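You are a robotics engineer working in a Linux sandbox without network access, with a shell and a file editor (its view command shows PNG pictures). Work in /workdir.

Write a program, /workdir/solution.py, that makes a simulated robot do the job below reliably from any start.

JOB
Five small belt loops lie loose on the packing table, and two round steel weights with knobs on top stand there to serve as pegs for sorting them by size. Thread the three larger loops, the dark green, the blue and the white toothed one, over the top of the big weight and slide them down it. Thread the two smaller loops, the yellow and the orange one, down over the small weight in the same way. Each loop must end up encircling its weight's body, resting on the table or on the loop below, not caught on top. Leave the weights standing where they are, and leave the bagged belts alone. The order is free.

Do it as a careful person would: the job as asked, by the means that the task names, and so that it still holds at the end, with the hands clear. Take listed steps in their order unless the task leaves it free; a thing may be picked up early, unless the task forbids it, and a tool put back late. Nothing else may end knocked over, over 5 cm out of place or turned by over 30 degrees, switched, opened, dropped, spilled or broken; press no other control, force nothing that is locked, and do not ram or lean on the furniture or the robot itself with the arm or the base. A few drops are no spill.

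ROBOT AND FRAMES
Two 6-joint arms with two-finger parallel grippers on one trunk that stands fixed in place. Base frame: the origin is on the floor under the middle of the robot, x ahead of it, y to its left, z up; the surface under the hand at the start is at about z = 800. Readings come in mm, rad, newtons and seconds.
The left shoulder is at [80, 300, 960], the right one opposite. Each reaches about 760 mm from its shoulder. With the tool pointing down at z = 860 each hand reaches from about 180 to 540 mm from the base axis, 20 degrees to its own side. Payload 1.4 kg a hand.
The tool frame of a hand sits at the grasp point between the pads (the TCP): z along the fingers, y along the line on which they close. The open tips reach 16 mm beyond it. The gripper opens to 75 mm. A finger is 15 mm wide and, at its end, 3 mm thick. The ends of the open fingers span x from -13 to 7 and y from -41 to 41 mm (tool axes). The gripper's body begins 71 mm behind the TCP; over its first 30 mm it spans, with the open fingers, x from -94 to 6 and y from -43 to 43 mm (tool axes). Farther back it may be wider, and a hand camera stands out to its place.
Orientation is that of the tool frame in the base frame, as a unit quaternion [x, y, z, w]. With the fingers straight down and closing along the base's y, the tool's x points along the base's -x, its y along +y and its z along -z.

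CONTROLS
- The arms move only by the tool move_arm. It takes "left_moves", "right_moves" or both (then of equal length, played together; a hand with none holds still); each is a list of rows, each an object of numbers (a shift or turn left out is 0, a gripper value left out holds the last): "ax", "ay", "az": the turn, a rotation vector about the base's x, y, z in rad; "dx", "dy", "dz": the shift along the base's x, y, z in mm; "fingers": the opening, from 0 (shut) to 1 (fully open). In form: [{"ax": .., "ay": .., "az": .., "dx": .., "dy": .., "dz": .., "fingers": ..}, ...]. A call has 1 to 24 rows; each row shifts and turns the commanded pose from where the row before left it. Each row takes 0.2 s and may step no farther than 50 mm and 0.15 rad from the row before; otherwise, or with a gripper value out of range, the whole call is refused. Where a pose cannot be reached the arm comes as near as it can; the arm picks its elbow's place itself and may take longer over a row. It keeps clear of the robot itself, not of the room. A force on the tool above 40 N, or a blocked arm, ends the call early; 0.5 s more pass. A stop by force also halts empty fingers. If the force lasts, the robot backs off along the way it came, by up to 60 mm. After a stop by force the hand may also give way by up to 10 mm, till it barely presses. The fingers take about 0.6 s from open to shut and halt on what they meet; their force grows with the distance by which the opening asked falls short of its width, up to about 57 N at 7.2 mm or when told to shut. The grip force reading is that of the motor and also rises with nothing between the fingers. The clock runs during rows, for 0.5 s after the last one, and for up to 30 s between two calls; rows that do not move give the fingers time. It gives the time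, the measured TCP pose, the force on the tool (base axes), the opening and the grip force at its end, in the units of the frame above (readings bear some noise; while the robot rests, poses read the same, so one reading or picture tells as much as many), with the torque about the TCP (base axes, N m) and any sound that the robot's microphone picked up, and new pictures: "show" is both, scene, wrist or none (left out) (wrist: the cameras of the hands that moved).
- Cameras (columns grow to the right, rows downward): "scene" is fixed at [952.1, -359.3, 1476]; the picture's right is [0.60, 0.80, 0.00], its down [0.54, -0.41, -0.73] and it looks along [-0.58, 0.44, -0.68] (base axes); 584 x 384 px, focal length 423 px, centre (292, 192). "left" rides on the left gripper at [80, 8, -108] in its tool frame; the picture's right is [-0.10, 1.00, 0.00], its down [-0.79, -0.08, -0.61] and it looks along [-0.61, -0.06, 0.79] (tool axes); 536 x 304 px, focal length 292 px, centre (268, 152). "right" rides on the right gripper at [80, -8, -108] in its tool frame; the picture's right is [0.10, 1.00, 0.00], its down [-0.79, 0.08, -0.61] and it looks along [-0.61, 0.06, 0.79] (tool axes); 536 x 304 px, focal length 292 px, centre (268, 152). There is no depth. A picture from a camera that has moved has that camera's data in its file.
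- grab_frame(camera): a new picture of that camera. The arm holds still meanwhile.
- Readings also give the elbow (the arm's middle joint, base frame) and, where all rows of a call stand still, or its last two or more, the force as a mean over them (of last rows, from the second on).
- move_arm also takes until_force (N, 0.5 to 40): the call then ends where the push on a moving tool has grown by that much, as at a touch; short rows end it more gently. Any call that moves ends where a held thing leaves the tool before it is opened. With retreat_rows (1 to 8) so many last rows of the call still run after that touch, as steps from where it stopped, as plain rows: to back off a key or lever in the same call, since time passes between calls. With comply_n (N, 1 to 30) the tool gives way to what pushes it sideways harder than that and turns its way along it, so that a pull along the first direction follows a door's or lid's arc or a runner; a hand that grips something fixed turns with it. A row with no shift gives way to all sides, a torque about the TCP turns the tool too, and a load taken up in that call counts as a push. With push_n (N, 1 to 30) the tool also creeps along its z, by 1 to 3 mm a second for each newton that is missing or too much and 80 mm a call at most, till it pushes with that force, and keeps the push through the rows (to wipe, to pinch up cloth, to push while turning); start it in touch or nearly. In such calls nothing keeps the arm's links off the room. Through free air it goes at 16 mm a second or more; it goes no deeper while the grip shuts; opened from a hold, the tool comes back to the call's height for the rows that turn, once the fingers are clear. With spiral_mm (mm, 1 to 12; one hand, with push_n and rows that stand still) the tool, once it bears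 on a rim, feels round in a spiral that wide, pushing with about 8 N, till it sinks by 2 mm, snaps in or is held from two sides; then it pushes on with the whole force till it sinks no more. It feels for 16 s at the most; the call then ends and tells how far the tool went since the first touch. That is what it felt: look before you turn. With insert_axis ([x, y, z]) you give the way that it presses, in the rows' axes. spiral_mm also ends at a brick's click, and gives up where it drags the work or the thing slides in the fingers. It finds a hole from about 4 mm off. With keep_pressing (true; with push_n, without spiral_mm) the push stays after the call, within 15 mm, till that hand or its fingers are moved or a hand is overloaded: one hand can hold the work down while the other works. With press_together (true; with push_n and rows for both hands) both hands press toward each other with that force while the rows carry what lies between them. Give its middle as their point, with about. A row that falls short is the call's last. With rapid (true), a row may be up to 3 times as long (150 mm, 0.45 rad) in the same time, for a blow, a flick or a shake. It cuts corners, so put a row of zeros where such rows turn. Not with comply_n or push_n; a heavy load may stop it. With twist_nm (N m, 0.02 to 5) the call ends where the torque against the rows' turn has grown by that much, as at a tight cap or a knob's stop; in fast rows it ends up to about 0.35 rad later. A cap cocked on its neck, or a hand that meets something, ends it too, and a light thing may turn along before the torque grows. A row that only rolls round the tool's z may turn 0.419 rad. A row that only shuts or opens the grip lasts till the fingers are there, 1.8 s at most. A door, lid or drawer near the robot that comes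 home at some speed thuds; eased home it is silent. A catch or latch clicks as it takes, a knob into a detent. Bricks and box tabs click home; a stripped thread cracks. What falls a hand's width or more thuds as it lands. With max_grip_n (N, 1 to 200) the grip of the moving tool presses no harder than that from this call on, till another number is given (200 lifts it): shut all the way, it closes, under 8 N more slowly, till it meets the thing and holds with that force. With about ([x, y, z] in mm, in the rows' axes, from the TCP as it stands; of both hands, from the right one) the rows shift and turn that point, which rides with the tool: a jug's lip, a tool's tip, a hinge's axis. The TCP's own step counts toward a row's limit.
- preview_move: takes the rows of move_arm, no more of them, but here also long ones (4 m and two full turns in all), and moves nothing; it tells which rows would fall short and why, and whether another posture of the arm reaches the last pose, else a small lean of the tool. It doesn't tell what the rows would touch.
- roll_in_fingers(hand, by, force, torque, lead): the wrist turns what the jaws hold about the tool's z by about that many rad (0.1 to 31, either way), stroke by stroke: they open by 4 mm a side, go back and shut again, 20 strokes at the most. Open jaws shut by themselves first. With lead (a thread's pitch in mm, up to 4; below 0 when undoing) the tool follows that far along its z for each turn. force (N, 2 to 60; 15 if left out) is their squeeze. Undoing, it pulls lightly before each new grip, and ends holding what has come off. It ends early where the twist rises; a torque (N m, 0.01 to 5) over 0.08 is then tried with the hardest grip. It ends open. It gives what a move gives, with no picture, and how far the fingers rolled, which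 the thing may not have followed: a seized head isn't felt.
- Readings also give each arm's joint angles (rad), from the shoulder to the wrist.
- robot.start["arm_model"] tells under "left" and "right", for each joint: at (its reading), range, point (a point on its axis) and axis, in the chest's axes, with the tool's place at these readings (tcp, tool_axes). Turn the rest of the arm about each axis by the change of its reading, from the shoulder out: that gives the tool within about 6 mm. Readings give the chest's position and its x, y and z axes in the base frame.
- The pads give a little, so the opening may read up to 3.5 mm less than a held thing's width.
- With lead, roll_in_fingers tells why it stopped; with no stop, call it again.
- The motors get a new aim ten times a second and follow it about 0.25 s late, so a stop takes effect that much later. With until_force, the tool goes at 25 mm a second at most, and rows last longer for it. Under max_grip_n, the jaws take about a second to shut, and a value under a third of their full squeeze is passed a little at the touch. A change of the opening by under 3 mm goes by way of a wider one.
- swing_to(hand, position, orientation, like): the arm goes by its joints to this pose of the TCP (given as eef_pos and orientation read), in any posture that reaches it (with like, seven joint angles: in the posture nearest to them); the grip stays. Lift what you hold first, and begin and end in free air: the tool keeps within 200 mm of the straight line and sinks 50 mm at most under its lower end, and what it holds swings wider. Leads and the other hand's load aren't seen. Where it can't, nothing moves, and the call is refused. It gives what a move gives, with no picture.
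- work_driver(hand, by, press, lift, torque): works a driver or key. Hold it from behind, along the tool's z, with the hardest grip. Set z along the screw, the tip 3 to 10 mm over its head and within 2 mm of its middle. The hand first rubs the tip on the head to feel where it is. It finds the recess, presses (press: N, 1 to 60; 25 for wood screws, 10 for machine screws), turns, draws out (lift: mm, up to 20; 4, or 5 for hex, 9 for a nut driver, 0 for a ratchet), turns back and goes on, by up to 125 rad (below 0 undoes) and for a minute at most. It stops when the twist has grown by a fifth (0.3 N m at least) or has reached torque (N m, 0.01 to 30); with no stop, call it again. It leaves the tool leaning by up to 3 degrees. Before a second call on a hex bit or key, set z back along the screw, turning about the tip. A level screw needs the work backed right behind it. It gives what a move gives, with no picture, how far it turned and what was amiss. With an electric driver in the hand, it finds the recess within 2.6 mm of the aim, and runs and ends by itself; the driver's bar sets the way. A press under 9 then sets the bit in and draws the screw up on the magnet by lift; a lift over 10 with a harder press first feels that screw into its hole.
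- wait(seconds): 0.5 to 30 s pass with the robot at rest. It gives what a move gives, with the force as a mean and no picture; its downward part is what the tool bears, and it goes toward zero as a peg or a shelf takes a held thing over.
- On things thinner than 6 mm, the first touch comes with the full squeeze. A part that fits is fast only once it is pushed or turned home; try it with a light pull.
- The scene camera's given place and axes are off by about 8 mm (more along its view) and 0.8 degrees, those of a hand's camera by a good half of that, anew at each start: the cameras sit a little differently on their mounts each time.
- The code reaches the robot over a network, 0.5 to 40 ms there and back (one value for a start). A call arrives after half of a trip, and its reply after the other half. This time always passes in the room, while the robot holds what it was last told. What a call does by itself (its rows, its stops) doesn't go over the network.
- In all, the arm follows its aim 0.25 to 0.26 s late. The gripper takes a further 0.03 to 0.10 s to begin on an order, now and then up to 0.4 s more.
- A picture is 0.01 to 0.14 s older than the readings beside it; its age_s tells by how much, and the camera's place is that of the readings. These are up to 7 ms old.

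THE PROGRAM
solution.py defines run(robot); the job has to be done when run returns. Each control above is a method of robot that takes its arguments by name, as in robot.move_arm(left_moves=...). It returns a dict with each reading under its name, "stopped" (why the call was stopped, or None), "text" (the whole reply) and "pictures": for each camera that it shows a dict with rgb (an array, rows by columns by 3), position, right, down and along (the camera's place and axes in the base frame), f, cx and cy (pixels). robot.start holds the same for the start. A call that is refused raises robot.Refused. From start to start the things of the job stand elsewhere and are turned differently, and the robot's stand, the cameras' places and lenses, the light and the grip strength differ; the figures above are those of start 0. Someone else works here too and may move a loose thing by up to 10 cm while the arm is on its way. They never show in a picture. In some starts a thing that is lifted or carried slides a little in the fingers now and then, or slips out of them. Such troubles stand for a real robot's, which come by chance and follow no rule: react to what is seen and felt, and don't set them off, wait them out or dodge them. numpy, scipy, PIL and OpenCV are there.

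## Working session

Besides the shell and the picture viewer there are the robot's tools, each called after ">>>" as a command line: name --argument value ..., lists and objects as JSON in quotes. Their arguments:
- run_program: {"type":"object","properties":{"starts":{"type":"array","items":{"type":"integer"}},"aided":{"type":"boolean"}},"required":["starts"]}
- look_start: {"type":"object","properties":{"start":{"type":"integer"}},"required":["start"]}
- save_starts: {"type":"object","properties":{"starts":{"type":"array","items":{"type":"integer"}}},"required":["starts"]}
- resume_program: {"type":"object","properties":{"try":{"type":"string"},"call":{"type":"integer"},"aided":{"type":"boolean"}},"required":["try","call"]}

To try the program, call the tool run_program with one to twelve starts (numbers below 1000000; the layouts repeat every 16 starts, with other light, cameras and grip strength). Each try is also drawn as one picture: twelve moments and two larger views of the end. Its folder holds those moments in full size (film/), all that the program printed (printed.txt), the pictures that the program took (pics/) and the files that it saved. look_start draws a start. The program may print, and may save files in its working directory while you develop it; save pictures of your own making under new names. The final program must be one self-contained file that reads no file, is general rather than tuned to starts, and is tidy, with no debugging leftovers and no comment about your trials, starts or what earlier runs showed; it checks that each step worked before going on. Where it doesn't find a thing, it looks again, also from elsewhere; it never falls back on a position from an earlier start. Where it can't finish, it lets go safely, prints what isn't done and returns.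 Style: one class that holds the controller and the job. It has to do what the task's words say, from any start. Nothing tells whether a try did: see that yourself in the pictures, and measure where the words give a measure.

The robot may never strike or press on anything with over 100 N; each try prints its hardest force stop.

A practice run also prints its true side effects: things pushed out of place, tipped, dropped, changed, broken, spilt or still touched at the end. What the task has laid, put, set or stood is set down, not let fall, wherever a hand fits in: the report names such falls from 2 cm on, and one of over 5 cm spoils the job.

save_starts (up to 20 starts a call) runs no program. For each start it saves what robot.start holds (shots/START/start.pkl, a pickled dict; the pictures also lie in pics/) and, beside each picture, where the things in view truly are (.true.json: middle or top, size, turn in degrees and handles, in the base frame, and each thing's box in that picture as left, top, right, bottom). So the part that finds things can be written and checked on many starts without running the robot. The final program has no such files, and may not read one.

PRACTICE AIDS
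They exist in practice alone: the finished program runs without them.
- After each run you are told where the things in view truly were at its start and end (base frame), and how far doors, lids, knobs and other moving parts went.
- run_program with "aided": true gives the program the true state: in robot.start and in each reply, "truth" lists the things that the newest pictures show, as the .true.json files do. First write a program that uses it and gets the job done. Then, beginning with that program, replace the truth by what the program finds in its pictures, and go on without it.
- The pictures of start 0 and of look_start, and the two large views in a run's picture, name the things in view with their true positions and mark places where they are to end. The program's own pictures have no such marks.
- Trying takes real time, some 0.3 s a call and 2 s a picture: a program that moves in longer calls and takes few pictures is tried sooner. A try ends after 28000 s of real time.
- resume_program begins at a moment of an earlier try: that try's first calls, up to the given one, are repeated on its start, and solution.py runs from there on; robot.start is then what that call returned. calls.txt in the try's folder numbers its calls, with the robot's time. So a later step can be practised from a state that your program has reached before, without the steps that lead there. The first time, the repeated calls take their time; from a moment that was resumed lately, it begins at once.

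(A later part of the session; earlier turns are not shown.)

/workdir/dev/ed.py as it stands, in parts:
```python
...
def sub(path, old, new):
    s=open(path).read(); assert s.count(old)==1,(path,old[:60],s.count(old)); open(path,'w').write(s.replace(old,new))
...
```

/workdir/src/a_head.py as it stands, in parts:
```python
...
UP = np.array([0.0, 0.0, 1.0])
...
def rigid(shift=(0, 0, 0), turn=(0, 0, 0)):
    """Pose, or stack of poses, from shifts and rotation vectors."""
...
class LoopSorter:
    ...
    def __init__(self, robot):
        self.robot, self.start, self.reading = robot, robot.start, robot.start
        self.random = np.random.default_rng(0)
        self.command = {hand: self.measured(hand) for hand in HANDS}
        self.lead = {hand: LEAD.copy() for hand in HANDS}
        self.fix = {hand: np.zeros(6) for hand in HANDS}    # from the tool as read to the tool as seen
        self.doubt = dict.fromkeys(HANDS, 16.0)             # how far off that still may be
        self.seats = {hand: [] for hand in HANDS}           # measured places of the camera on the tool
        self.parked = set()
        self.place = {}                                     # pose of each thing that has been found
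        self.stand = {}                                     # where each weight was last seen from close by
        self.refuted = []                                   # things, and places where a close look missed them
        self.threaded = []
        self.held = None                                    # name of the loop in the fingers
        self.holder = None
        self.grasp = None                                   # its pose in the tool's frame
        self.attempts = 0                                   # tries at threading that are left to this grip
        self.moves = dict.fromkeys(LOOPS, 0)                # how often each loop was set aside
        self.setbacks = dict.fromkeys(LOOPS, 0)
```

```bash
cd /workdir; cat src/c_arm.py; cat dev/build.sh; cat src/z_tail.py
```

```text
    # ---------------------------------------------------------------- arms

    def measured(self, hand):
        turn = Rotation.from_quat(self.reading[hand + "_orientation"]).as_rotvec()
        return rigid(self.reading[hand + "_eef_pos"], turn)

    def tool(self, hand):
        return displaced(self.measured(hand), self.fix[hand])

    def opening(self, hand):
        return self.reading[hand + "_opening"]

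    def forward(self, hand, angles):
        """Tool poses and Jacobians for rows of joint angles."""
        model = self.start["arm_model"][hand]
        pose, lines = rigid(np.tile(self.start["chest position"], (len(angles), 1))), []
        for joint, angle in zip(JOINTS, angles.T):
            point, axis = np.array(model["point"][joint]), np.array(model["axis"][joint])
            pose = pose @ rigid(point, np.outer(angle - model["at"][joint], axis / norm(axis)))
            lines.append((pose[:, :3, 3], pose[:, :3, :3] @ axis))
            pose = pose @ rigid(-point)
        pose = pose @ rigid(model["tcp"], Rotation.from_matrix(model["tool_axes"]).inv().as_rotvec())
        return pose, np.dstack([np.c_[np.cross(axis, pose[:, :3, 3] - point), axis] for point, axis in lines])

    def solve(self, hand, poses, margin=0.06):
        """Joint angles for a stack of poses as read, and by how much these are missed."""
        model, scale = self.start["arm_model"][hand], np.array([1, 1, 1, 80, 80, 80])
        low, high = (np.array(model["range"])[JOINTS] + (margin, -margin)).T
        low[2] += 0.35 + 2 * margin
        angles = np.tile(np.array(model["at"])[JOINTS], (len(poses), 1))
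        for _ in range(40):
            reached, jacobian = self.forward(hand, angles)
            error, jacobian = offset(poses, reached) * scale, jacobian * scale[:, None]
            beyond = angles - np.clip(angles, low, high)
            wall = 1e6 * (beyond != 0)
            damping = (30 + 30 * norm(error, axis=1)[:, None] + wall)[:, None] * np.eye(6)
            pull = np.einsum("nij,ni->nj", jacobian, error) - wall * beyond
            step = np.linalg.solve(jacobian.swapaxes(1, 2) @ jacobian + damping, pull[..., None])[..., 0]
            angles += step / np.maximum(1, 3 * norm(step, axis=1))[:, None]
            if np.abs(step).max() < 1e-5:
                break
        return angles, norm(offset(poses, self.forward(hand, angles)[0]) * scale, axis=1)

    def bearing(self, hand, spot):
        """Direction from the arm's first joint to a spot."""
        base = np.add(self.start["arm_model"][hand]["point"][0], self.start["chest position"])
        return np.arctan2(spot[..., 1] - base[1], spot[..., 0] - base[0])

    def play(self, hand, rows, **options):
        """Send rows to one arm, and notice when they were cut short or the load is gone."""
        for first in range(0, len(rows), 24):
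            self.reading = self.robot.move_arm(**{hand + "_moves": rows[first:first + 24]}, **options)
            if self.reading["stopped"]:
                self.command[hand] = self.measured(hand)
            if hand == self.holder:
                self.place[self.held] = self.tool(hand) @ self.grasp
                if self.opening(hand) < 0.4:
                    name, self.held, self.holder = self.held, None, None
                    del self.place[name]
                    raise Setback(f"the {name} loop is no longer in the fingers")
            if self.reading["stopped"]:
                raise Setback(self.reading["stopped"])

    def grip(self, hand, opening):
        self.play(hand, [{"fingers": min(1.0, opening / OPEN)}, {"dx": 0.0}])

    def move(self, hand, goal, step=30.0, opening=None, touching=False):
        """Take the tool straight to a pose, leading each joint by its friction.

        Gives the shift that is still missing. Moves that touch nothing teach the leads.
        """
        start = self.measured(hand)
        change = offset(displaced(goal, -self.fix[hand]), start)
        count = int(max(norm(change[:3]), 350 * norm(change[3:])) / step) + 1
        path = self.solve(hand, displaced(start, np.outer(np.linspace(0, 1, count + 1), change)), 0.05)[0]
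        path[0], commanded = self.solve(hand, np.array([start, self.command[hand]]), -0.1)[0]
        leads, ways = [np.clip(commanded - path[0], *self.lead[hand][::-1])], np.zeros(6)
        for turn in np.diff(path, axis=0):
            ways = np.where(np.abs(turn) > 5e-4 / count, np.sign(turn), ways)
            leads.append(np.select([ways > 0, ways < 0], self.lead[hand], leads[-1]))
        rows = []
        for aim in self.forward(hand, (path + leads)[1:])[0]:
            row = offset(aim, self.command[hand])
            parts = int(max(norm(row[:3]) / 48, norm(row[3:]) / 0.14)) + 1
            rows += [dict(zip(("dx", "dy", "dz", "ax", "ay", "az"), map(float, row / parts)))] * parts
            self.command[hand] = aim
        if opening is not None:
            rows[0] = dict(rows[0], fingers=min(1.0, opening / OPEN))
        self.parked.discard(hand)
        self.doubt[hand] = np.hypot(self.doubt[hand], 0.02 * norm(change[:3]) + 5 * norm(change[3:]))
        self.play(hand, rows + [{"dx": 0.0}])
        if not touching:
            short = path[-1] - self.solve(hand, self.measured(hand)[None], -0.1)[0][0]
            taught = self.lead[hand] + 0.2 * short * np.array([ways > 0, ways < 0])
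            self.lead[hand] = np.clip(taught, LEAD - 0.02, LEAD + 0.02)
        return goal[:3, 3] - self.tool(hand)[:3, 3]

    def settle(self, hand, goal, sideways, vertical):
        """Correct the tool's place until it is that near to a pose."""
        for _ in range(6):
            missing = (goal - self.tool(hand))[:3, 3]
            if norm(missing[:2]) < sideways and abs(missing[2]) < vertical:
                return
            self.move(hand, goal, step=8.0)

    def raised(self, hand, pose):
        """The tool's pose, lifted where need be so that it and its load are at travel height."""
        points = self.hull(OPEN)
        if hand == self.holder:
            points = np.r_[points, apply(self.grasp, self.rim(self.held))]
        return rigid(UP * max(0.0, TRAVEL - apply(pose, points)[:, 2].min())) @ pose

    def rise(self, hand):
        pose = self.tool(hand)
        if self.raised(hand, pose)[2, 3] > pose[2, 3] + 6:
            self.move(hand, self.raised(hand, pose), step=12.0)

    def travel(self, hand, goal, opening=None):
        """Go over everything to a pose, or to the travel height above it."""
        for other in HANDS:
            if other != hand:
                self.park(other)
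        self.rise(hand)
        if norm(self.move(hand, self.raised(hand, goal), opening=opening)) > 40:
            raise Setback(f"the {hand} hand did not get where it was sent")

    def park(self, hand):
        """Take a hand out of the other's way and out of the scene camera's view of the table."""
        if hand not in self.parked:
            side = HANDS[hand]
            self.rise(hand)
            self.move(hand, flat((300, 380 * side), 0.3 * side, 150) @ DOWN)
            self.parked.add(hand)
#!/bin/bash
cd /workdir
if [ "$1" = final ]; then cat src/a_head.py src/b_vision.py src/c_arm.py src/d_job.py src/z_tail.py > solution.py
else cat src/a_head.py src/b_vision.py src/c_arm.py src/d_job.py dev/debug.py $1 > solution.py; fi
python3 -m py_compile solution.py && wc -l solution.py


def run(robot):
    LoopSorter(robot).run()
```

```bash
cd /workdir; cat src/d_job.py
```

```text
    # ---------------------------------------------------------------- finding things

    def snapshot(self, hand):
        self.play(hand, [{"dx": 0.0}], show="wrist")
        return self.view(self.reading["pictures"][hand], hand)

    def scene(self):
        return self.view(self.robot.grab_frame(camera="scene")["pictures"]["scene"])

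    def follow(self, view, name, slack, least=0.42):
        """Find a resting thing near its known place, and correct the hand's pose by it.

        The hand takes as much of the difference as its doubt allows, the thing the rest.
        """
        hand, known = view["hand"], self.place[name]
        doubt = self.doubt[hand] * np.array([1, 1, 0.6, 0.004, 0.004, 0])
        loose = (slack, slack, 0, 0, 0, 0.012 * slack + 0.03 if name == "green" else 1e-3)
        seen, share = self.match(view, name, known, doubt + loose)
        if share < least or self.taken(name, seen[:3, 3]):
            return False
        if norm((seen - known)[:2, 3]) > 42:
            doubt[:2] = 0
        self.place[name] = displaced(seen, np.clip(offset(known, seen), -2.5 * doubt, 2.5 * doubt))
        if name in WEIGHTS:
            self.place[name] = flat(self.place[name][:3, 3])
            self.stand[name] = self.place[name][:3, 3]
        correction = self.place[name] @ inv(seen)
        view["pose"], view["tool"] = correction @ view["pose"], correction @ view["tool"]
        self.fix[hand], self.doubt[hand] = offset(view["tool"], self.measured(hand)), 2.0
        if self.held:
            self.place[self.held] = view["tool"] @ self.grasp
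        return True

    def follow_held(self, view):
        """Measure how the held loop sits in the fingers."""
        name = self.held
        for shift, turn in ((5, 0.06), (10, 0.25)):
            spread = [shift] * 3 + [turn, turn, 1.5 * turn if name == "green" else 1e-3]
            seen, share = self.match(view, name, self.place[name], spread)
            if share > 0.45:
                self.place[name], self.grasp = seen, inv(view["tool"]) @ seen
                return
        raise Setback(f"the {name} loop is not seen in the fingers")

    def follow_others(self, view, name):
        """Bring the places of the loose things around one thing up to date."""
        for other, place in self.place.items():
            near = norm(place[:2, 3] - self.place[name][:2, 3]) < 170
            if near and other not in (name, self.held, *self.threaded):
                whole = len(self.outline(view, other, place, occlusion=False)[0])
                if len(self.outline(view, other, place)[0]) > 0.5 * whole:
                    spread = (15, 15, 2, 0.01, 0.01, 0.1 if other == "green" else 1e-3)
                    seen, share = self.match(view, other, place, spread)
                    if share > 0.55 and not self.taken(other, seen[:3, 3]):
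                        self.place[other] = rigid((seen - place)[:3, 3] * (1, 1, 0)) @ place

    def guesses(self, view, name):
        """Groups of poses in which a thing may be, with their spread: level ones, then propped ones."""
        radius, oval = THINGS[name]["axes"][0], name == "green"
        yaws, turn = np.radians(np.arange(0, 180 if oval else 1, 30)), 0.3 if oval else 1e-3
        spots = ([self.stand[name]] if name in self.stand else []) + self.candidates(view, name)
        lift, lean = (8, 0.04) if view["hand"] else (4, 0.01)
        for spot in spots:
            yield flat(spot, yaws), (14, 14, lift, lean, lean, turn)
        if view["hand"] and name in LOOPS:
            ways = np.radians(np.arange(0, 360, 60))
            leans = np.r_[[0 * UP], 0.8 * np.c_[np.cos(ways), np.sin(ways), 0 * ways]]
            for spot in spots[:3]:
                ray = view["pose"][:3, 3] - spot
                poses = rigid(spot + 0.7 * radius * ray / ray[2], leans) @ rigid(turn=np.outer(yaws[::2], UP))[:, None]
                yield poses.reshape(-1, 4, 4), (14, 14, 14, 0.2, 0.2, max(turn, 0.1))

    def discover(self, view, name):
        """Look for a thing all over the table and note its place; tells whether it was found."""
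        for weight in WEIGHTS:
            if view["hand"] and name in LOOPS and weight in self.place:
                self.follow(view, weight, slack=2)
        best, share = None, 0.45
        for poses, spread in self.guesses(view, name):
            for pose, fit in (self.match(view, name, pose, spread) for pose in poses):
                if name in WEIGHTS or not view["hand"] or tilt(pose) < 0.17 and pose[2, 3] < TABLE + 10:
                    pose = flat(pose[:3, 3], heading(pose))
                if fit > share and not self.taken(name, pose[:3, 3]):
                    best, share = pose, fit
            if share > 0.63:
                break
        if best is not None:
            self.place[name] = best
        return best is not None

    def vantage(self, hand, spot, lift=0.0):
        """The most upright pose from which the hand's camera has a clear view of a spot."""
        back = 30 + (80 + 1.4 * lift) * np.sin(LEANS) + 0.5 * lift
        aside = (45 + 65 * np.sin(LEANS)) * (np.sign(self.grasp[1, 3]) if hand == self.holder else 0)
        over = flat(spot, self.bearing(hand, spot), TRAVEL - TABLE + lift)
        poses = over @ rigid(np.c_[-back, aside, 0 * back]) @ leaning(LEANS) @ rigid(-TIP)
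        cost = self.solve(hand, displaced(poses, -self.fix[hand]), 0.1)[1] + 10 * LEANS
        if hand == self.holder:
            cost -= 60 * (poses @ self.grasp)[:, 2, 2] + 10 * LEANS
        return poses[cost.argmin()]

    def inspect(self, hand, name):
        """Take the hand's camera to a thing, and after it if it has been moved."""
        for lift, least in ((0, 0.55), (40, 0.5), (0, 0.42)):
            self.travel(hand, self.vantage(hand, self.place[name][:3, 3], lift), None if self.held else OPEN)
            view = self.snapshot(hand)
            if self.held:
                self.follow_held(view)
            if self.follow(view, name, 8, least):
                self.follow_others(view, name)
                return view
            if not self.discover(view, name):
                self.discover(self.scene(), name)
        self.refuted.append((name, self.place.pop(name)))
        raise Setback(f"the {name} {'loop' if name in LOOPS else 'weight'} is not where it was")

    def survey(self, names):
        """Find those of the things whose place is unknown: in the scene, else with the hands."""
        spots = [(spot, 20) for spot in self.stand.values()]
        spots += [(np.array([x, y]), 90) for y in (100, -100, 300, -300) for x in (450, 640)]
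        for spot, lift in [(None, 0)] + spots:
            if all(name in self.place for name in names):
                return
            if spot is None:
                for hand in HANDS:
                    self.park(hand)
                view = self.scene()
            else:
                hand = nearer(spot)
                self.travel(hand, self.vantage(hand, spot, lift), OPEN)
                view = self.snapshot(hand)
            for name in THINGS:
                if name not in self.place:
                    self.discover(view, name)
        if not all(name in self.place for name in names):
            self.refuted.clear()
            raise Setback("not found: " + ", ".join(name for name in names if name not in self.place))

    # ---------------------------------------------------------------- planning

    def clearance(self, points, names):
        """Least distance from each set of points to these things."""
        return np.min([self.distance(name, apply(inv(self.place[name]), points)).min(axis=-1)
                       for name in names] + [np.full(points.shape[:-2], 100.0)], axis=0)

    def effort(self, hand, poses, ignored, rise):
        """Cost of working at tool poses, and that much above them: reach, lean and room."""
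        twist = np.abs((heading(poses) - self.bearing(hand, poses[..., :3, 3]) + np.pi) % (2 * np.pi) - np.pi)
        cost, fair = np.full(twist.shape, NEVER), twist < 1.45
        poses = poses[fair]
        angles, miss = self.solve(hand, displaced(rigid(UP * rise) @ poses, -self.fix[hand]), 0.1)
        points = apply(poses, self.hull(GAPE))
        room = self.clearance(points, [name for name in self.place if name not in ignored])
        cost[fair] = (np.degrees(tilt(poses)) + 15 * twist[fair] ** 2
                      + 30 * ramp(angles[:, 2], 1.05, 0.5) + 25 * miss + 0.7 * np.maximum(12 - room, 0) ** 2
                      + NEVER * ((miss > 4) | (room < -1) | (points[..., 2].min(axis=1) < TABLE - 4)))
        return cost

    @staticmethod
    def pinches(name):
        """Tool poses that pinch a loop's wall, in its frame, by lean, side and way round it."""
        loop, normal = LOOPS[name], np.radians(np.arange(0, 360, 10))
        a, b = np.subtract(loop["axes"], loop["wall"] / 2 + loop["sag"])
        wall = np.c_[a * a * np.cos(normal), b * b * np.sin(normal), 0 * normal]
        wall /= np.hypot(a * np.cos(normal), b * np.sin(normal))[:, None]
        tools = leaning(LEANS)
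        tools[:, 0, 3] = -tools[:, 0, :3] @ PAD
        tools[:, 2, 3] = loop["height"] - DEPTH - tools[:, 2, :3] @ TIP
        sides = rigid(wall, np.multiply.outer([normal - np.pi / 2, normal + np.pi / 2], UP))
        return sides @ tools[:, None, None]

    def drop_effort(self, hand, name, spot, pinches):
        """Loop poses at a spot, or on its weight if that is None, and their cost with each pinch."""
        ignored, rise, height, yaws = [name], 20, 0, np.radians(np.arange(0, 360, 10))
        if spot is None:
            weight = LOOPS[name]["weight"]
            ignored += [weight, *self.threaded]
            spot, height, rise = self.place[weight][:3, 3], 12, WEIGHTS[weight]["height"] - 4
        poses = flat(spot, yaws, height)
        return poses, self.effort(hand, poses @ pinches[..., None, :, :], ignored, rise)

    def choose(self, name, spot=None):
        """The hand and pinch that best take a loop to a spot, or else onto its weight.

        Also gives the cost, less what the goal would cost with the best grip for it.
        """
        pinches, options, picks, drops = self.pinches(name), [], [], []
        # The oval loop has room for a finger beside the knob only near its ends.
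        beside_knob = np.abs(np.degrees(np.arcsin(np.abs(pinches[..., 1, 1]).round(6))) - 30)
        unfit = 0.3 * beside_knob + NEVER * (beside_knob > 16) if name == "green" and spot is None else 0
        for hand in HANDS:
            pick = self.effort(hand, self.place[name] @ pinches, [name], 20)
            drop = self.drop_effort(hand, name, spot, pinches[:, :, 0])[1].min(axis=-1)
            total = pick + drop[..., None] + unfit + 20 * (self.parked == {hand})
            options.append((total.min(), hand, pinches.reshape(-1, 4, 4)[total.argmin()]))
            picks.append(pick.min())
            drops.append(drop.min())
        cost, hand, pinch = min(options, key=lambda option: option[0])
        if min(picks) >= NEVER or min(drops) >= NEVER:
            raise Setback(f"the {name} loop or its goal is out of reach")
        return hand, pinch, NEVER if cost >= NEVER else cost - 2 * max(min(drops), 25)

    def plan(self, name, aside):
        """Hand and pinch for a loop, and whether it first has to be set aside for a better grip."""
        if not aside:
            hand, pinch, excess = self.choose(name)
            if excess < (50 if name == "green" and not self.moves[name] else NEVER):
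                return hand, pinch, False
        hand, pinch, excess = self.choose(name, self.free_spot(name))
        if excess >= NEVER or self.moves[name] > 4:
            raise Setback(f"there is no way to move the {name} loop")
        return hand, pinch, True

    def free_spot(self, name):
        """A bare spot of the table, away from everything, on the loop's way to its weight."""
        spots = lattice(np.arange(400, 580, 15.0), np.arange(-280, 281, 15.0), [TABLE + 3])
        discs = spots[:, None] + np.concatenate([self.rim("blue") * size for size in (0.1, 0.6, 1.25)])
        view = self.scene()
        cost = 400 * ramp(sample(self.bare(view), self.project(view, discs)).mean(axis=1), 0.97, 0.7)
        for other, place in self.place.items():
            if other != name:
                gap = norm(spots[:, :2] - place[:2, 3], axis=1) - LOOPS[name]["axes"][0]
                gap -= THINGS[other]["axes"][0] + 30 * (other in WEIGHTS)
                cost += 0.5 * np.maximum(30 - gap, 0) ** 2
        middle = np.mean([self.place[each][1, 3] for each in (name, LOOPS[name]["weight"])
                          if each in self.place])
        return spots[(cost + 0.3 * norm(spots[:, :2] - (450, middle), axis=1)).argmin()]

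    def rest_height(self, name):
        """Height at which a loop comes to rest on its weight."""
        weight = LOOPS[name]["weight"]
        if not self.passes(name):
            return WEIGHTS[weight]["shoulder"]
        return sum(LOOPS[other]["height"] for other in self.threaded
                   if other != name and LOOPS[other]["weight"] == weight and self.passes(other))

    @staticmethod
    def passes(name):
        """Whether the loop's hole is wide enough for its weight's body."""
        loop = LOOPS[name]
        return loop["axes"][1] - loop["wall"] > WEIGHTS[loop["weight"]]["axes"][0]

    def descent(self, hand):
        """Stages for the held loop from over the knob down to the release.

        Each is a pose in the weight's frame and the room there is to either side. Lower
        down, the loop shifts toward the fingers to leave the inner one room.
        """
        name, weight, pinch = self.held, LOOPS[self.held]["weight"], inv(self.grasp)
        poses, cost = self.drop_effort(hand, name, None, pinch)
        if cost.min() >= NEVER:
            self.attempts = 0
            raise Setback(f"the {weight} weight is out of reach with this grip")
        turn = rigid(turn=heading(poses[cost.argmin()]) * UP)
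        fingers = apply(turn @ pinch, self.hull(2.0, whole=False))
        hole = apply(turn, self.rim(name, LOOPS[name]["wall"] + LOOPS[name]["sag"]))
        shifts = lattice(np.arange(-8, 8.1, 0.5), np.arange(-8, 8.1, 0.5), [0])
        widest = WEIGHTS[weight]["axes"][0] if self.passes(name) else WEIGHTS[weight]["knob"]
        wall_room = norm((hole + shifts[:, None])[..., :2], axis=2).min(axis=1) - widest
        shifts, wall_room = shifts[wall_room > 0.5], wall_room[wall_room > 0.5]
        walls = apply(self.place[weight], apply(turn, self.rim(name)) + shifts[:, None])
        foreign = [other for other in self.place if LOOPS.get(other, {}).get("weight", other) != weight]

        def best(height):
            finger_room = self.distance(weight, fingers + (shifts + height * UP)[:, None]).min(axis=1)
            room = np.min([wall_room, finger_room, self.clearance(walls + height * UP, foreign)], axis=0)
            index = (room - 0.02 * norm(shifts, axis=1)).argmax()
            return rigid(shifts[index] + height * UP) @ turn, room[index]

        top, shoulder, low = WEIGHTS[weight]["height"], WEIGHTS[weight]["shoulder"], self.rest_height(name)
        if not self.passes(name):
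            pose, room = best(low)
            return [(rigid(UP * height) @ pose, room) for height in (top + 8 - low, 8, 0)]
        heights = np.arange(low + 3, min(low + 12, shoulder - 8) + 0.1)
        release = next((height for height in heights if best(height)[1] >= 2), heights[-1])
        return [best(height) for height in (top + 8, shoulder + 5, release)]

    def encircles(self, name):
        """Whether a loop lies round its weight, as low as it can go."""
        weight = WEIGHTS[LOOPS[name]["weight"]]
        pose = inv(self.place[LOOPS[name]["weight"]]) @ self.place[name]
        axis = apply(inv(pose), pose[None, 2, 3] * UP[None])[0]
        highest = apply(pose, self.rim(name))[:, 2].max()
        limit = weight["shoulder"] + (-3 if self.passes(name) else 9)
        return norm(axis[:2] / LOOPS[name]["axes"]) < 1 and highest < limit

    def obstacles(self, name):
        """The other loops that lie where this one has to go down."""
        if not self.passes(name):
            return []
        weight = self.place[LOOPS[name]["weight"]]
        return [other for other in LOOPS if other != name and other in self.place
                and not (other in self.threaded and self.passes(other))
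                and norm((apply(self.place[other], self.rim(other)) - weight[:3, 3])[:, :2], axis=1).min()
                < LOOPS[name]["axes"][0] + 14]

    # ---------------------------------------------------------------- the job

    def pick(self, hand, name, pinch):
        """Pinch a loop's wall and lift it."""
        hover = rigid(UP * (DEPTH + 14)) @ pinch
        self.travel(hand, self.place[name] @ hover, GAPE)
        for _ in range(3):
            self.move(hand, self.place[name] @ hover, step=12.0)
            if not self.follow(self.snapshot(hand), name, slack=3):
                raise Setback(f"the {name} loop is not under the hand")
            if norm((self.place[name] @ hover - self.tool(hand))[:2, 3]) < 12:
                break
        self.settle(hand, self.place[name] @ hover, 3.0, 7.0)
        goal = self.place[name] @ pinch
        height = apply(goal, TIP[None])[0, 2] - TABLE
        if self.place[name][2, 3] < TABLE + 4:
            missing = self.move(hand, rigid(-UP * (height + 10)) @ goal, step=6.0, touching=True)
            if missing[2] < -19:
                raise Setback(f"the fingers came down on something at the {name} loop")
            goal[2, 3] = self.tool(hand)[2, 3] + height
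        self.move(hand, goal, step=6.0, touching=True)
        if height > 2:
            self.settle(hand, goal, 4.0, 2.0)
        self.grip(hand, 0.0)
        if not 0.4 <= self.opening(hand) < 12:
            self.grip(hand, GAPE)
            raise Setback(f"the fingers did not close on the wall of the {name} loop")
        self.held, self.holder, self.grasp = name, hand, inv(pinch)
        if name in self.threaded:
            self.threaded.remove(name)
        self.rise(hand)

    def let_go(self, hand):
        """Open the fingers a little, with the inner one staying where it is, and lift them out."""
        outward = rigid((0, -np.sign(self.grasp[1, 3]) * EASE / 2, 0))
        self.held = self.holder = None
        self.move(hand, self.tool(hand) @ outward, opening=self.opening(hand) + EASE, touching=True)
        self.rise(hand)

    def set_aside(self, spot):
        """Set the held loop down on the table, turned so that its ends are easy to pinch."""
        hand, name = self.holder, self.held
        poses, cost = self.drop_effort(hand, name, spot, inv(self.grasp))
        if name == "green":
            cost += 80 * np.cos(heading(poses) - self.bearing(hand, spot)) ** 2
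        goal = poses[cost.argmin()]
        self.travel(hand, goal @ inv(self.grasp))
        self.move(hand, rigid(UP * 15) @ goal @ inv(self.grasp), step=12.0)
        self.move(hand, rigid(UP * -7) @ goal @ inv(self.grasp), step=6.0, touching=True)
        self.place[name] = flat(self.place[name][:3, 3], heading(self.place[name]))
        self.moves[name] += 1
        self.let_go(hand)

    def lower(self, hand, stages):
        """Lower the held loop stage by stage, looking at each; tells whether it got down."""
        name, weight = self.held, LOOPS[self.held]["weight"]

        def goal(stage, sink=0.0):
            return rigid(-sink * UP) @ self.place[weight] @ stage @ inv(self.grasp)

        for index, (stage, room) in enumerate(stages):
            last = index == len(stages) - 1
            resting = last and not self.passes(name)
            missing = self.move(hand, goal(stage, 4 * resting), 6.0 if index else 10.0, touching=last)
            if index == 1 and missing[2] < -7:
                return False
            for _ in range(4):
                view = self.snapshot(hand)
                self.follow_held(view)
                if not self.follow(view, weight, slack=0.5 if index else 2):
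                    raise Setback(f"the {weight} weight is not under the loop")
                if last:
                    fall = self.place[name][2, 3] - TABLE - self.rest_height(name)
                    return self.encircles(name) and (fall < 18 or not self.attempts)
                error = norm((goal(stage) - self.tool(hand))[:2, 3])
                self.settle(hand, goal(stage), max(1.3, 0.35 * room), 5.0)
                if error < max(3, 0.8 * room):
                    break

    def thread(self):
        """Lower the held loop over its weight, let go and look at the result."""
        hand, name, weight = self.holder, self.held, LOOPS[self.held]["weight"]
        self.inspect(hand, weight)
        if self.obstacles(name):
            self.attempts = 0
            raise Setback(f"another loop lies against the {weight} weight")
        stages = self.descent(hand)
        self.travel(hand, self.place[weight] @ stages[0][0] @ inv(self.grasp))
        if not self.lower(hand, stages):
            raise Setback(f"the {name} loop caught on the {weight} weight")
        self.place[name] = flat(self.place[name][:3, 3], heading(self.place[name]), self.rest_height(name))
        self.threaded.append(name)
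        self.let_go(hand)
        self.verify(hand, name)

    def verify(self, hand, name):
        """Look whether a loop that was put on its weight lies round it, and those below still do."""
        weight = LOOPS[name]["weight"]
        view = self.inspect(hand, weight)
        spread = (4, 4, 4, 0.08, 0.08, 0.1 if name == "green" else 1e-3)
        self.place[name], share = self.match(view, name, self.place[name], spread)
        unseen = share < 0.35 or self.taken(name, self.place[name][:3, 3])
        astray = [other for other in self.threaded if LOOPS[other]["weight"] == weight
                  and (other == name and unseen or not self.encircles(other))]
        for other in astray:
            self.threaded.remove(other)
            del self.place[other]
        if astray:
            raise Setback(f"not round the {weight} weight: " + ", ".join(astray))

    def fetch(self, name):
        """Pick up a loop, or first one that lies in its way."""
        self.survey([name, LOOPS[name]["weight"]])
        obstacles, aside = self.obstacles(name), False
        if obstacles:
            name = obstacles[0]
            aside = not (self.passes(name) and LOOPS[name]["weight"] in self.place) or self.obstacles(name)
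        hand = nearer((2 * self.place[name] + self.place.get(LOOPS[name]["weight"], self.place[name]))[:3, 3])
        self.inspect(hand, name)
        if not aside and self.encircles(name):
            self.threaded.append(name)
            return
        hand, pinch, aside = self.plan(name, aside)
        if hand in self.parked:
            self.inspect(hand, name)
        self.attempts = 0 if aside else 3
        self.pick(hand, name, pinch)

    def advance(self, name):
        """Do the next thing that brings a loop nearer to its weight."""
        if not self.held:
            self.fetch(name)
        elif self.attempts and LOOPS[name]["weight"] in self.place:
            self.attempts -= 1
            self.thread()
        else:
            self.set_aside(self.free_spot(name))

    def report(self):
        for name, loop in LOOPS.items():
            if name not in self.threaded:
                print(f"Not done: the {name} loop is not on the {loop['weight']} weight.")
            elif self.passes(name):
                print(f"Done: the {name} loop lies round the body of the {loop['weight']} weight.")
            else:
                print(f"Not done in full: the {name} loop lies round the neck of the {loop['weight']} "
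                      "weight, on its shoulder. Its hole is narrower than the body.")

    def attempt(self, step, argument):
        """Take a step, and tell whether it went without a setback."""
        try:
            step(argument)
        except (Setback, self.robot.Refused) as setback:
            print(f"Setback: {setback}.")
            return False
        return True

    def run(self):
        for hand, picture in self.start["pictures"].items():
            if hand in HANDS:
                self.view(picture, hand)
        for _ in range(STEPS):
            waiting = [name for name in LOOPS if name not in self.threaded and self.setbacks[name] < PATIENCE]
            if not (self.held or waiting):
                break
            name = self.held or waiting[0]
            self.setbacks[name] += not self.attempt(self.advance, name)
        if self.held:
            self.attempt(self.set_aside, self.free_spot(self.held))
        for hand in 2 * list(HANDS):
            self.attempt(self.park, hand)
        self.report()
```

```bash
cd /workdir; awk 'length>110 {print FILENAME": "FNR": "length}' src/*.py; cat dev/debug.py; cat dev/x3.py; cat dev/ed.py; ls runs | tail -30
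```

```text
src/a_head.py: 136: 111
src/d_job.py: 71: 119


import pickle, time, os, traceback
np.set_printoptions(precision=1, suppress=True, linewidth=200)
NAMES={'90 mm flat belt':'blue','90 mm timing belt':'white','green belt':'green','60 mm flat belt':'yellow','54 mm flat belt':'orange'}
def tkey(t):
    if t['name']=='check weight': return 'big' if t['size'][0]>50 else 'small'
    return NAMES.get(t['name'])
class Dev(LoopSorter):
    def __init__(s, robot):
        s.f=open('trace.txt','w'); s.truth={}; s.nv=0; s.views=[]; s.calls=0; s.t0=time.time()
        super().__init__(robot)
    def say(s,*a): print('%3d %5.1f'%(s.calls,s.reading['time']),*a,file=s.f,flush=True)
    def play(s,hand,rows,**o):
        s.calls+=(len(rows)+23)//24
        try: super().play(hand,rows,**o)
        finally:
            if o.get('show'): s.note(s.reading)
    def note(s,r):
        for t in r.get('truth') or []:
            k=tkey(t)
            if k:
                old=s.truth.get(k)
                if old and k!=s.held and norm(np.subtract(old['centre'],t['centre']))>1.9: s.say('   TRUTH',k,old['centre'],'->',t['centre'],'tilt',t['tilt'])
                s.truth[k]=t
    def scene(s):
        s.calls+=1; r=s.robot.grab_frame(camera='scene'); s.note(r); return s.view(r['pictures']['scene'])
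    def view(s,pic,hand=None):
        v=super().view(pic,hand); s.nv+=1; v['n']=s.nv; v['rgb']=pic['rgb']; v['fits']={}
        s.views.append(dict(n=s.nv,pic={k:pic[k] for k in ('rgb','position','right','down','along','f','cx','cy')},hand=hand,measured=hand and s.measured(hand),fix=hand and s.fix[hand].copy(),
            opening=hand and s.opening(hand),place=dict(s.place),truth=dict(s.truth),held=s.held,threaded=list(s.threaded),matches=[]))
        return v
    def match(s,view,name,prior,spread):
        pose,share=super().match(view,name,prior,spread)
        s.views[view['n']-1]['matches'].append(dict(name=name,prior=prior,spread=np.array(spread,float),pose=pose,share=share,cam=view['pose'].copy(),tool=view.get('tool'),place=dict(s.place)))
        if not getattr(s,'quiet',0):
            o=offset(pose,prior); s.say('   match v%d'%view['n'],name,'%.2f'%share,o[:3],np.degrees(o[3:]),'n',len(s.outline(view,name,pose)[0]),'sp %.1f'%spread[0])
        return pose,share
    def discover(s,view,name,*a,**k):
        s.quiet=1; r=super().discover(view,name,*a,**k); s.quiet=0
        s.say('discover v%d'%view['n'],view['hand'],name,r and s.place[name][:3,3],r and round(np.degrees(tilt(s.place[name]))),s.truth.get(name,{}).get('centre'),s.truth.get(name,{}).get('tilt')); return r
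    def follow(s,view,name,slack,least=.42):
        r=super().follow(view,name,slack,least); h=view['hand']
        if r and s.held and name in s.truth and s.held in s.truth and name in WEIGHTS:
            mid=lambda k:apply(s.place[k],np.array([[0,0,THINGS[k]['height']/2]]))[0]
            s.say('   rel seen',mid(s.held)-mid(name),'true',np.subtract(s.truth[s.held]['centre'],s.truth[name]['centre']),'tilt %.1f'%np.degrees(np.arccos(min(1,s.place[s.held][2,2]))),s.truth[s.held]['tilt'],'fix',s.fix[h][:3],np.degrees(s.fix[h][3:]))
        elif r: s.say('   fix',s.fix[h][:3],np.degrees(s.fix[h][3:]))
        return r
    def move(s,hand,goal,step=30.0,opening=None,touching=False):
        m=super().move(hand,goal,step,opening,touching)
        s.say('move',hand[0],goal[:3,3],'lean %.0f'%np.degrees(np.arccos(min(1,-goal[2,2]))),'hd %.0f'%np.degrees(heading(goal)),'miss',m,'rot %.1f'%np.degrees(norm(offset(goal,s.tool(hand))[3:])),'F',s.reading[hand+'_wrist_force'],'op',s.opening(hand),'T' if touching else '')
        return m
    def grip(s,hand,opening):
        super().grip(hand,opening); s.say('grip %.1f'%opening,'->',s.opening(hand))
    def choose(s,name,spot=None):
        r=super().choose(name,spot); p=r[1]
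        s.say('CHOOSE',name,spot,r[0],'lean %.0f'%np.degrees(np.arccos(min(1,-p[2,2]))),'nu %.0f'%np.degrees(np.arccos(abs(p[0,1]))),'excess %.0f'%r[2]); return r
    def descent(s,hand):
        r=super().descent(hand); s.say('DESCENT',s.held,*[(p[:3,3],round(float(q),1)) for p,q in r]); return r
    def finish(s):
        s.scene()
        s.say('end real %.0f'%(time.time()-s.t0), 'leads', {h:(1000*l).round().tolist() for h,l in s.lead.items()})
        pickle.dump(s.views,open('views.pkl','wb'))
def run(robot):
    d=Dev(robot)
    _i=Setback.__init__
    def init(e,*a): Exception.__init__(e,*a); d.say('SETBACK',*a)
    Setback.__init__=init
    try: (globals().get('experiment') or Dev.run)(d)
    finally: d.finish()
def experiment(d):
    rng=np.random.default_rng(int(d.start['right_eef_pos'][0]*10+d.start['left_eef_pos'][1]*1000))
    todo={str(rng.choice(['blue','white','green'])),str(rng.choice(['orange','yellow']))}
    for n in LOOPS:
        if n not in todo and n not in ONTOP: d.setbacks[n]=PATIENCE
    lower=d.lower
    def slip(hand,st):
        name=d.held
        if name not in todo: return lower(hand,st)
        todo.remove(name); w=LOOPS[name]['weight']
        r=rng.uniform(.2,1.3)*LOOPS[name]['axes'][0]; a=rng.uniform(0,6.3)
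        g=rigid((r*np.cos(a),r*np.sin(a),8))@d.place[w]@st[0][0]@inv(d.grasp)
        d.move(hand,g); d.grip(hand,12); d.say('STAGED SLIP',name,r); print('staged',name,round(r)); d.grip(hand,0)
    d.lower=slip; d.report=lambda:print(d.threaded)
    d.run()
ONTOP=()
A,B,C,D=['/workdir/src/'+n for n in ('a_head.py','b_vision.py','c_arm.py','d_job.py')]
def sub(path, old, new):
    s=open(path).read(); assert s.count(old)==1,(path,old[:60],s.count(old)); open(path,'w').write(s.replace(old,new))
def method(path, name, new):
    import re
    s=open(path).read(); i=s.index('    def %s('%name)
    m=re.search(r'\n\n(    def |    @static|    # ---)|\Z', s[i:]); j=i+m.start()
    open(path,'w').write(s[:i]+new.strip('\n')+(s[j:] if j<len(s) else '\n'))
024_start29
024_start30
024_start31
025_start23
025_start26
025_start32
025_start33
025_start35
025_start36
025_start37
025_start38
025_start39
025_start40
025_start41
025_start42
026_start48
026_start50
026_start51
026_start53
026_start55
026_start56
026_start59
026_start60
027_start48
027_start50
027_start53
027_start55
027_start56
027_start59
027_start60
```

```bash
cd /workdir; python3 - <<'E'
exec(open('dev/ed.py').read())
sub(A,"# things, and places where a close look missed them","# things and places where they proved not to be")
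sub(D,"""            leans = np.r_[[0 * UP], 0.8 * np.c_[np.cos(ways), np.sin(ways), 0 * ways]]
""","""            leans = np.r_[[0 * UP], 0.8 * np.c_[np.cos(ways), np.sin(ways), 0 * ways]]
            turns = rigid(turn=np.outer(yaws[::2], UP))[:, None]
""")
sub(D,"rigid(spot + 0.7 * radius * ray / ray[2], leans) @ rigid(turn=np.outer(yaws[::2], UP))[:, None]","rigid(spot + 0.7 * radius * ray / ray[2], leans) @ turns")
E
awk 'length>110 {print FILENAME": "FNR": "length}' src/*.py; dev/build.sh final; grep -n "TRUTH\|SETBACK\|STAGED\|CHOOSE\|discover" runs/027_start53/trace.txt | tail -60
```

```text
1046 solution.py
11:  5   5.9 discover v3 None small [582.7 212.3 800. ] 0 [564.0, 226.0, 819.0] 0
16:  7  14.0 CHOOSE white None right lean 35 nu 60 excess -1
35: 20  35.7 STAGED SLIP white 35.862550665363074
36: 21  36.9 SETBACK the white loop is no longer in the fingers
38: 23  40.6    TRUTH white [444.0, 89.0, 888.0] -> [549.0, 9.0, 843.0] tilt 61
39: 23  40.6 discover v7 None white False False [549.0, 9.0, 843.0] 61
42: 25  46.0 discover v8 left white [572.8  11.8 839. ] 61 [549.0, 9.0, 843.0] 61
47: 27  57.5 CHOOSE white None left lean 35 nu 0 excess 143
79: 49  98.8    TRUTH white [560.0, 17.0, 820.0] -> [561.0, 16.0, 808.0] tilt 0
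88: 51 102.4 CHOOSE yellow None left lean 18 nu 70 excess -14
105: 63 123.2 STAGED SLIP yellow 32.11418552024163
106: 64 124.1 SETBACK the yellow loop is no longer in the fingers
109: 67 128.2    TRUTH yellow [501.0, 147.0, 897.0] -> [550.0, 231.0, 824.0] tilt 51
110: 67 128.2 discover v19 None yellow False False [550.0, 231.0, 824.0] 51
113: 69 133.2 discover v20 left yellow False False [550.0, 231.0, 824.0] 51
117: 71 136.7 discover v21 left yellow [567.9 228.5 820.2] 49 [550.0, 231.0, 824.0] 51
122: 73 142.2 CHOOSE yellow None left lean 18 nu 30 excess 131
133: 83 167.8    TRUTH small [564.0, 226.0, 819.0] -> [528.0, 316.0, 876.0] tilt 88
136: 83 167.8 discover v24 left small False False [528.0, 316.0, 876.0] 88
137: 84 167.8 discover v25 None small False False [528.0, 316.0, 876.0] 88
140: 87 175.0    TRUTH small [528.0, 316.0, 876.0] -> [461.0, 335.0, 913.0] tilt 88
143: 87 175.0 discover v26 left small False False [461.0, 335.0, 913.0] 88
144: 88 175.0 discover v27 None small False False [461.0, 335.0, 913.0] 88
146: 90 180.7    TRUTH small [461.0, 335.0, 913.0] -> [509.0, 331.0, 886.0] tilt 88
149: 90 180.7 discover v28 left small False False [509.0, 331.0, 886.0] 88
150: 91 180.7 discover v29 None small False False [510.0, 331.0, 886.0] 88
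151: 91 180.7 SETBACK the small weight is not where it was
158: 99 194.8    TRUTH yellow [510.0, 336.0, 891.0] -> [485.0, 243.0, 806.0] tilt 0
159: 99 194.8    TRUTH small [510.0, 331.0, 887.0] -> [482.0, 239.0, 817.0] tilt 90
160: 99 194.8 discover v31 None small False False [482.0, 239.0, 817.0] 90
162:101 201.0 discover v32 left small False False [482.0, 239.0, 817.0] 90
164:103 205.0 discover v33 left small False False [482.0, 239.0, 817.0] 90
166:105 210.1 discover v34 left small False False [482.0, 239.0, 817.0] 90
168:107 216.3 discover v35 left small False False [482.0, 239.0, 817.0] 90
171:110 223.8 discover v36 right small False False [482.0, 239.0, 817.0] 90
173:112 226.7 discover v37 right small False False [482.0, 239.0, 817.0] 90
176:115 233.0 discover v38 left small False False [482.0, 239.0, 817.0] 90
178:117 238.4 discover v39 left small False False [482.0, 239.0, 817.0] 90
181:120 244.7 discover v40 right small False False [482.0, 239.0, 817.0] 90
183:122 247.3 discover v41 right small False False [482.0, 239.0, 817.0] 90
184:122 247.3 SETBACK not found: small
186:124 250.1 discover v42 None small [529.9 221.5 800. ] 0 [482.0, 239.0, 817.0] 90
192:126 255.4 CHOOSE yellow None left lean 6 nu 10 excess -28
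204:136 270.1 SETBACK the fingers came down on something at the yellow loop
211:139 275.2 CHOOSE yellow None left lean 6 nu 10 excess -27
220:146 287.3 SETBACK the fingers came down on something at the yellow loop
227:149 292.3 CHOOSE yellow None left lean 6 nu 10 excess -27
236:156 304.2 SETBACK the fingers came down on something at the yellow loop
243:159 309.2 CHOOSE yellow None left lean 6 nu 10 excess -27
249:163 318.4 SETBACK the fingers came down on something at the yellow loop
252:166 323.5    TRUTH small [484.0, 239.0, 817.0] -> [482.0, 239.0, 817.0] tilt 90
257:166 323.5 CHOOSE yellow None left lean 6 nu 10 excess -28
260:169 329.8    TRUTH small [482.0, 239.0, 817.0] -> [484.0, 239.0, 817.0] tilt 90
270:176 338.2 SETBACK the fingers came down on something at the yellow loop
273:179 343.3    TRUTH small [484.0, 239.0, 817.0] -> [482.0, 239.0, 817.0] tilt 90
278:179 343.3 CHOOSE yellow None left lean 6 nu 10 excess -28
281:182 349.7    TRUTH small [482.0, 239.0, 817.0] -> [484.0, 239.0, 817.0] tilt 90
287:185 354.5 SETBACK the fingers came down on something at the yellow loop
294:188 359.6 CHOOSE yellow None left lean 6 nu 10 excess -28
301:193 369.5 SETBACK the fingers came down on something at the yellow loop
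```

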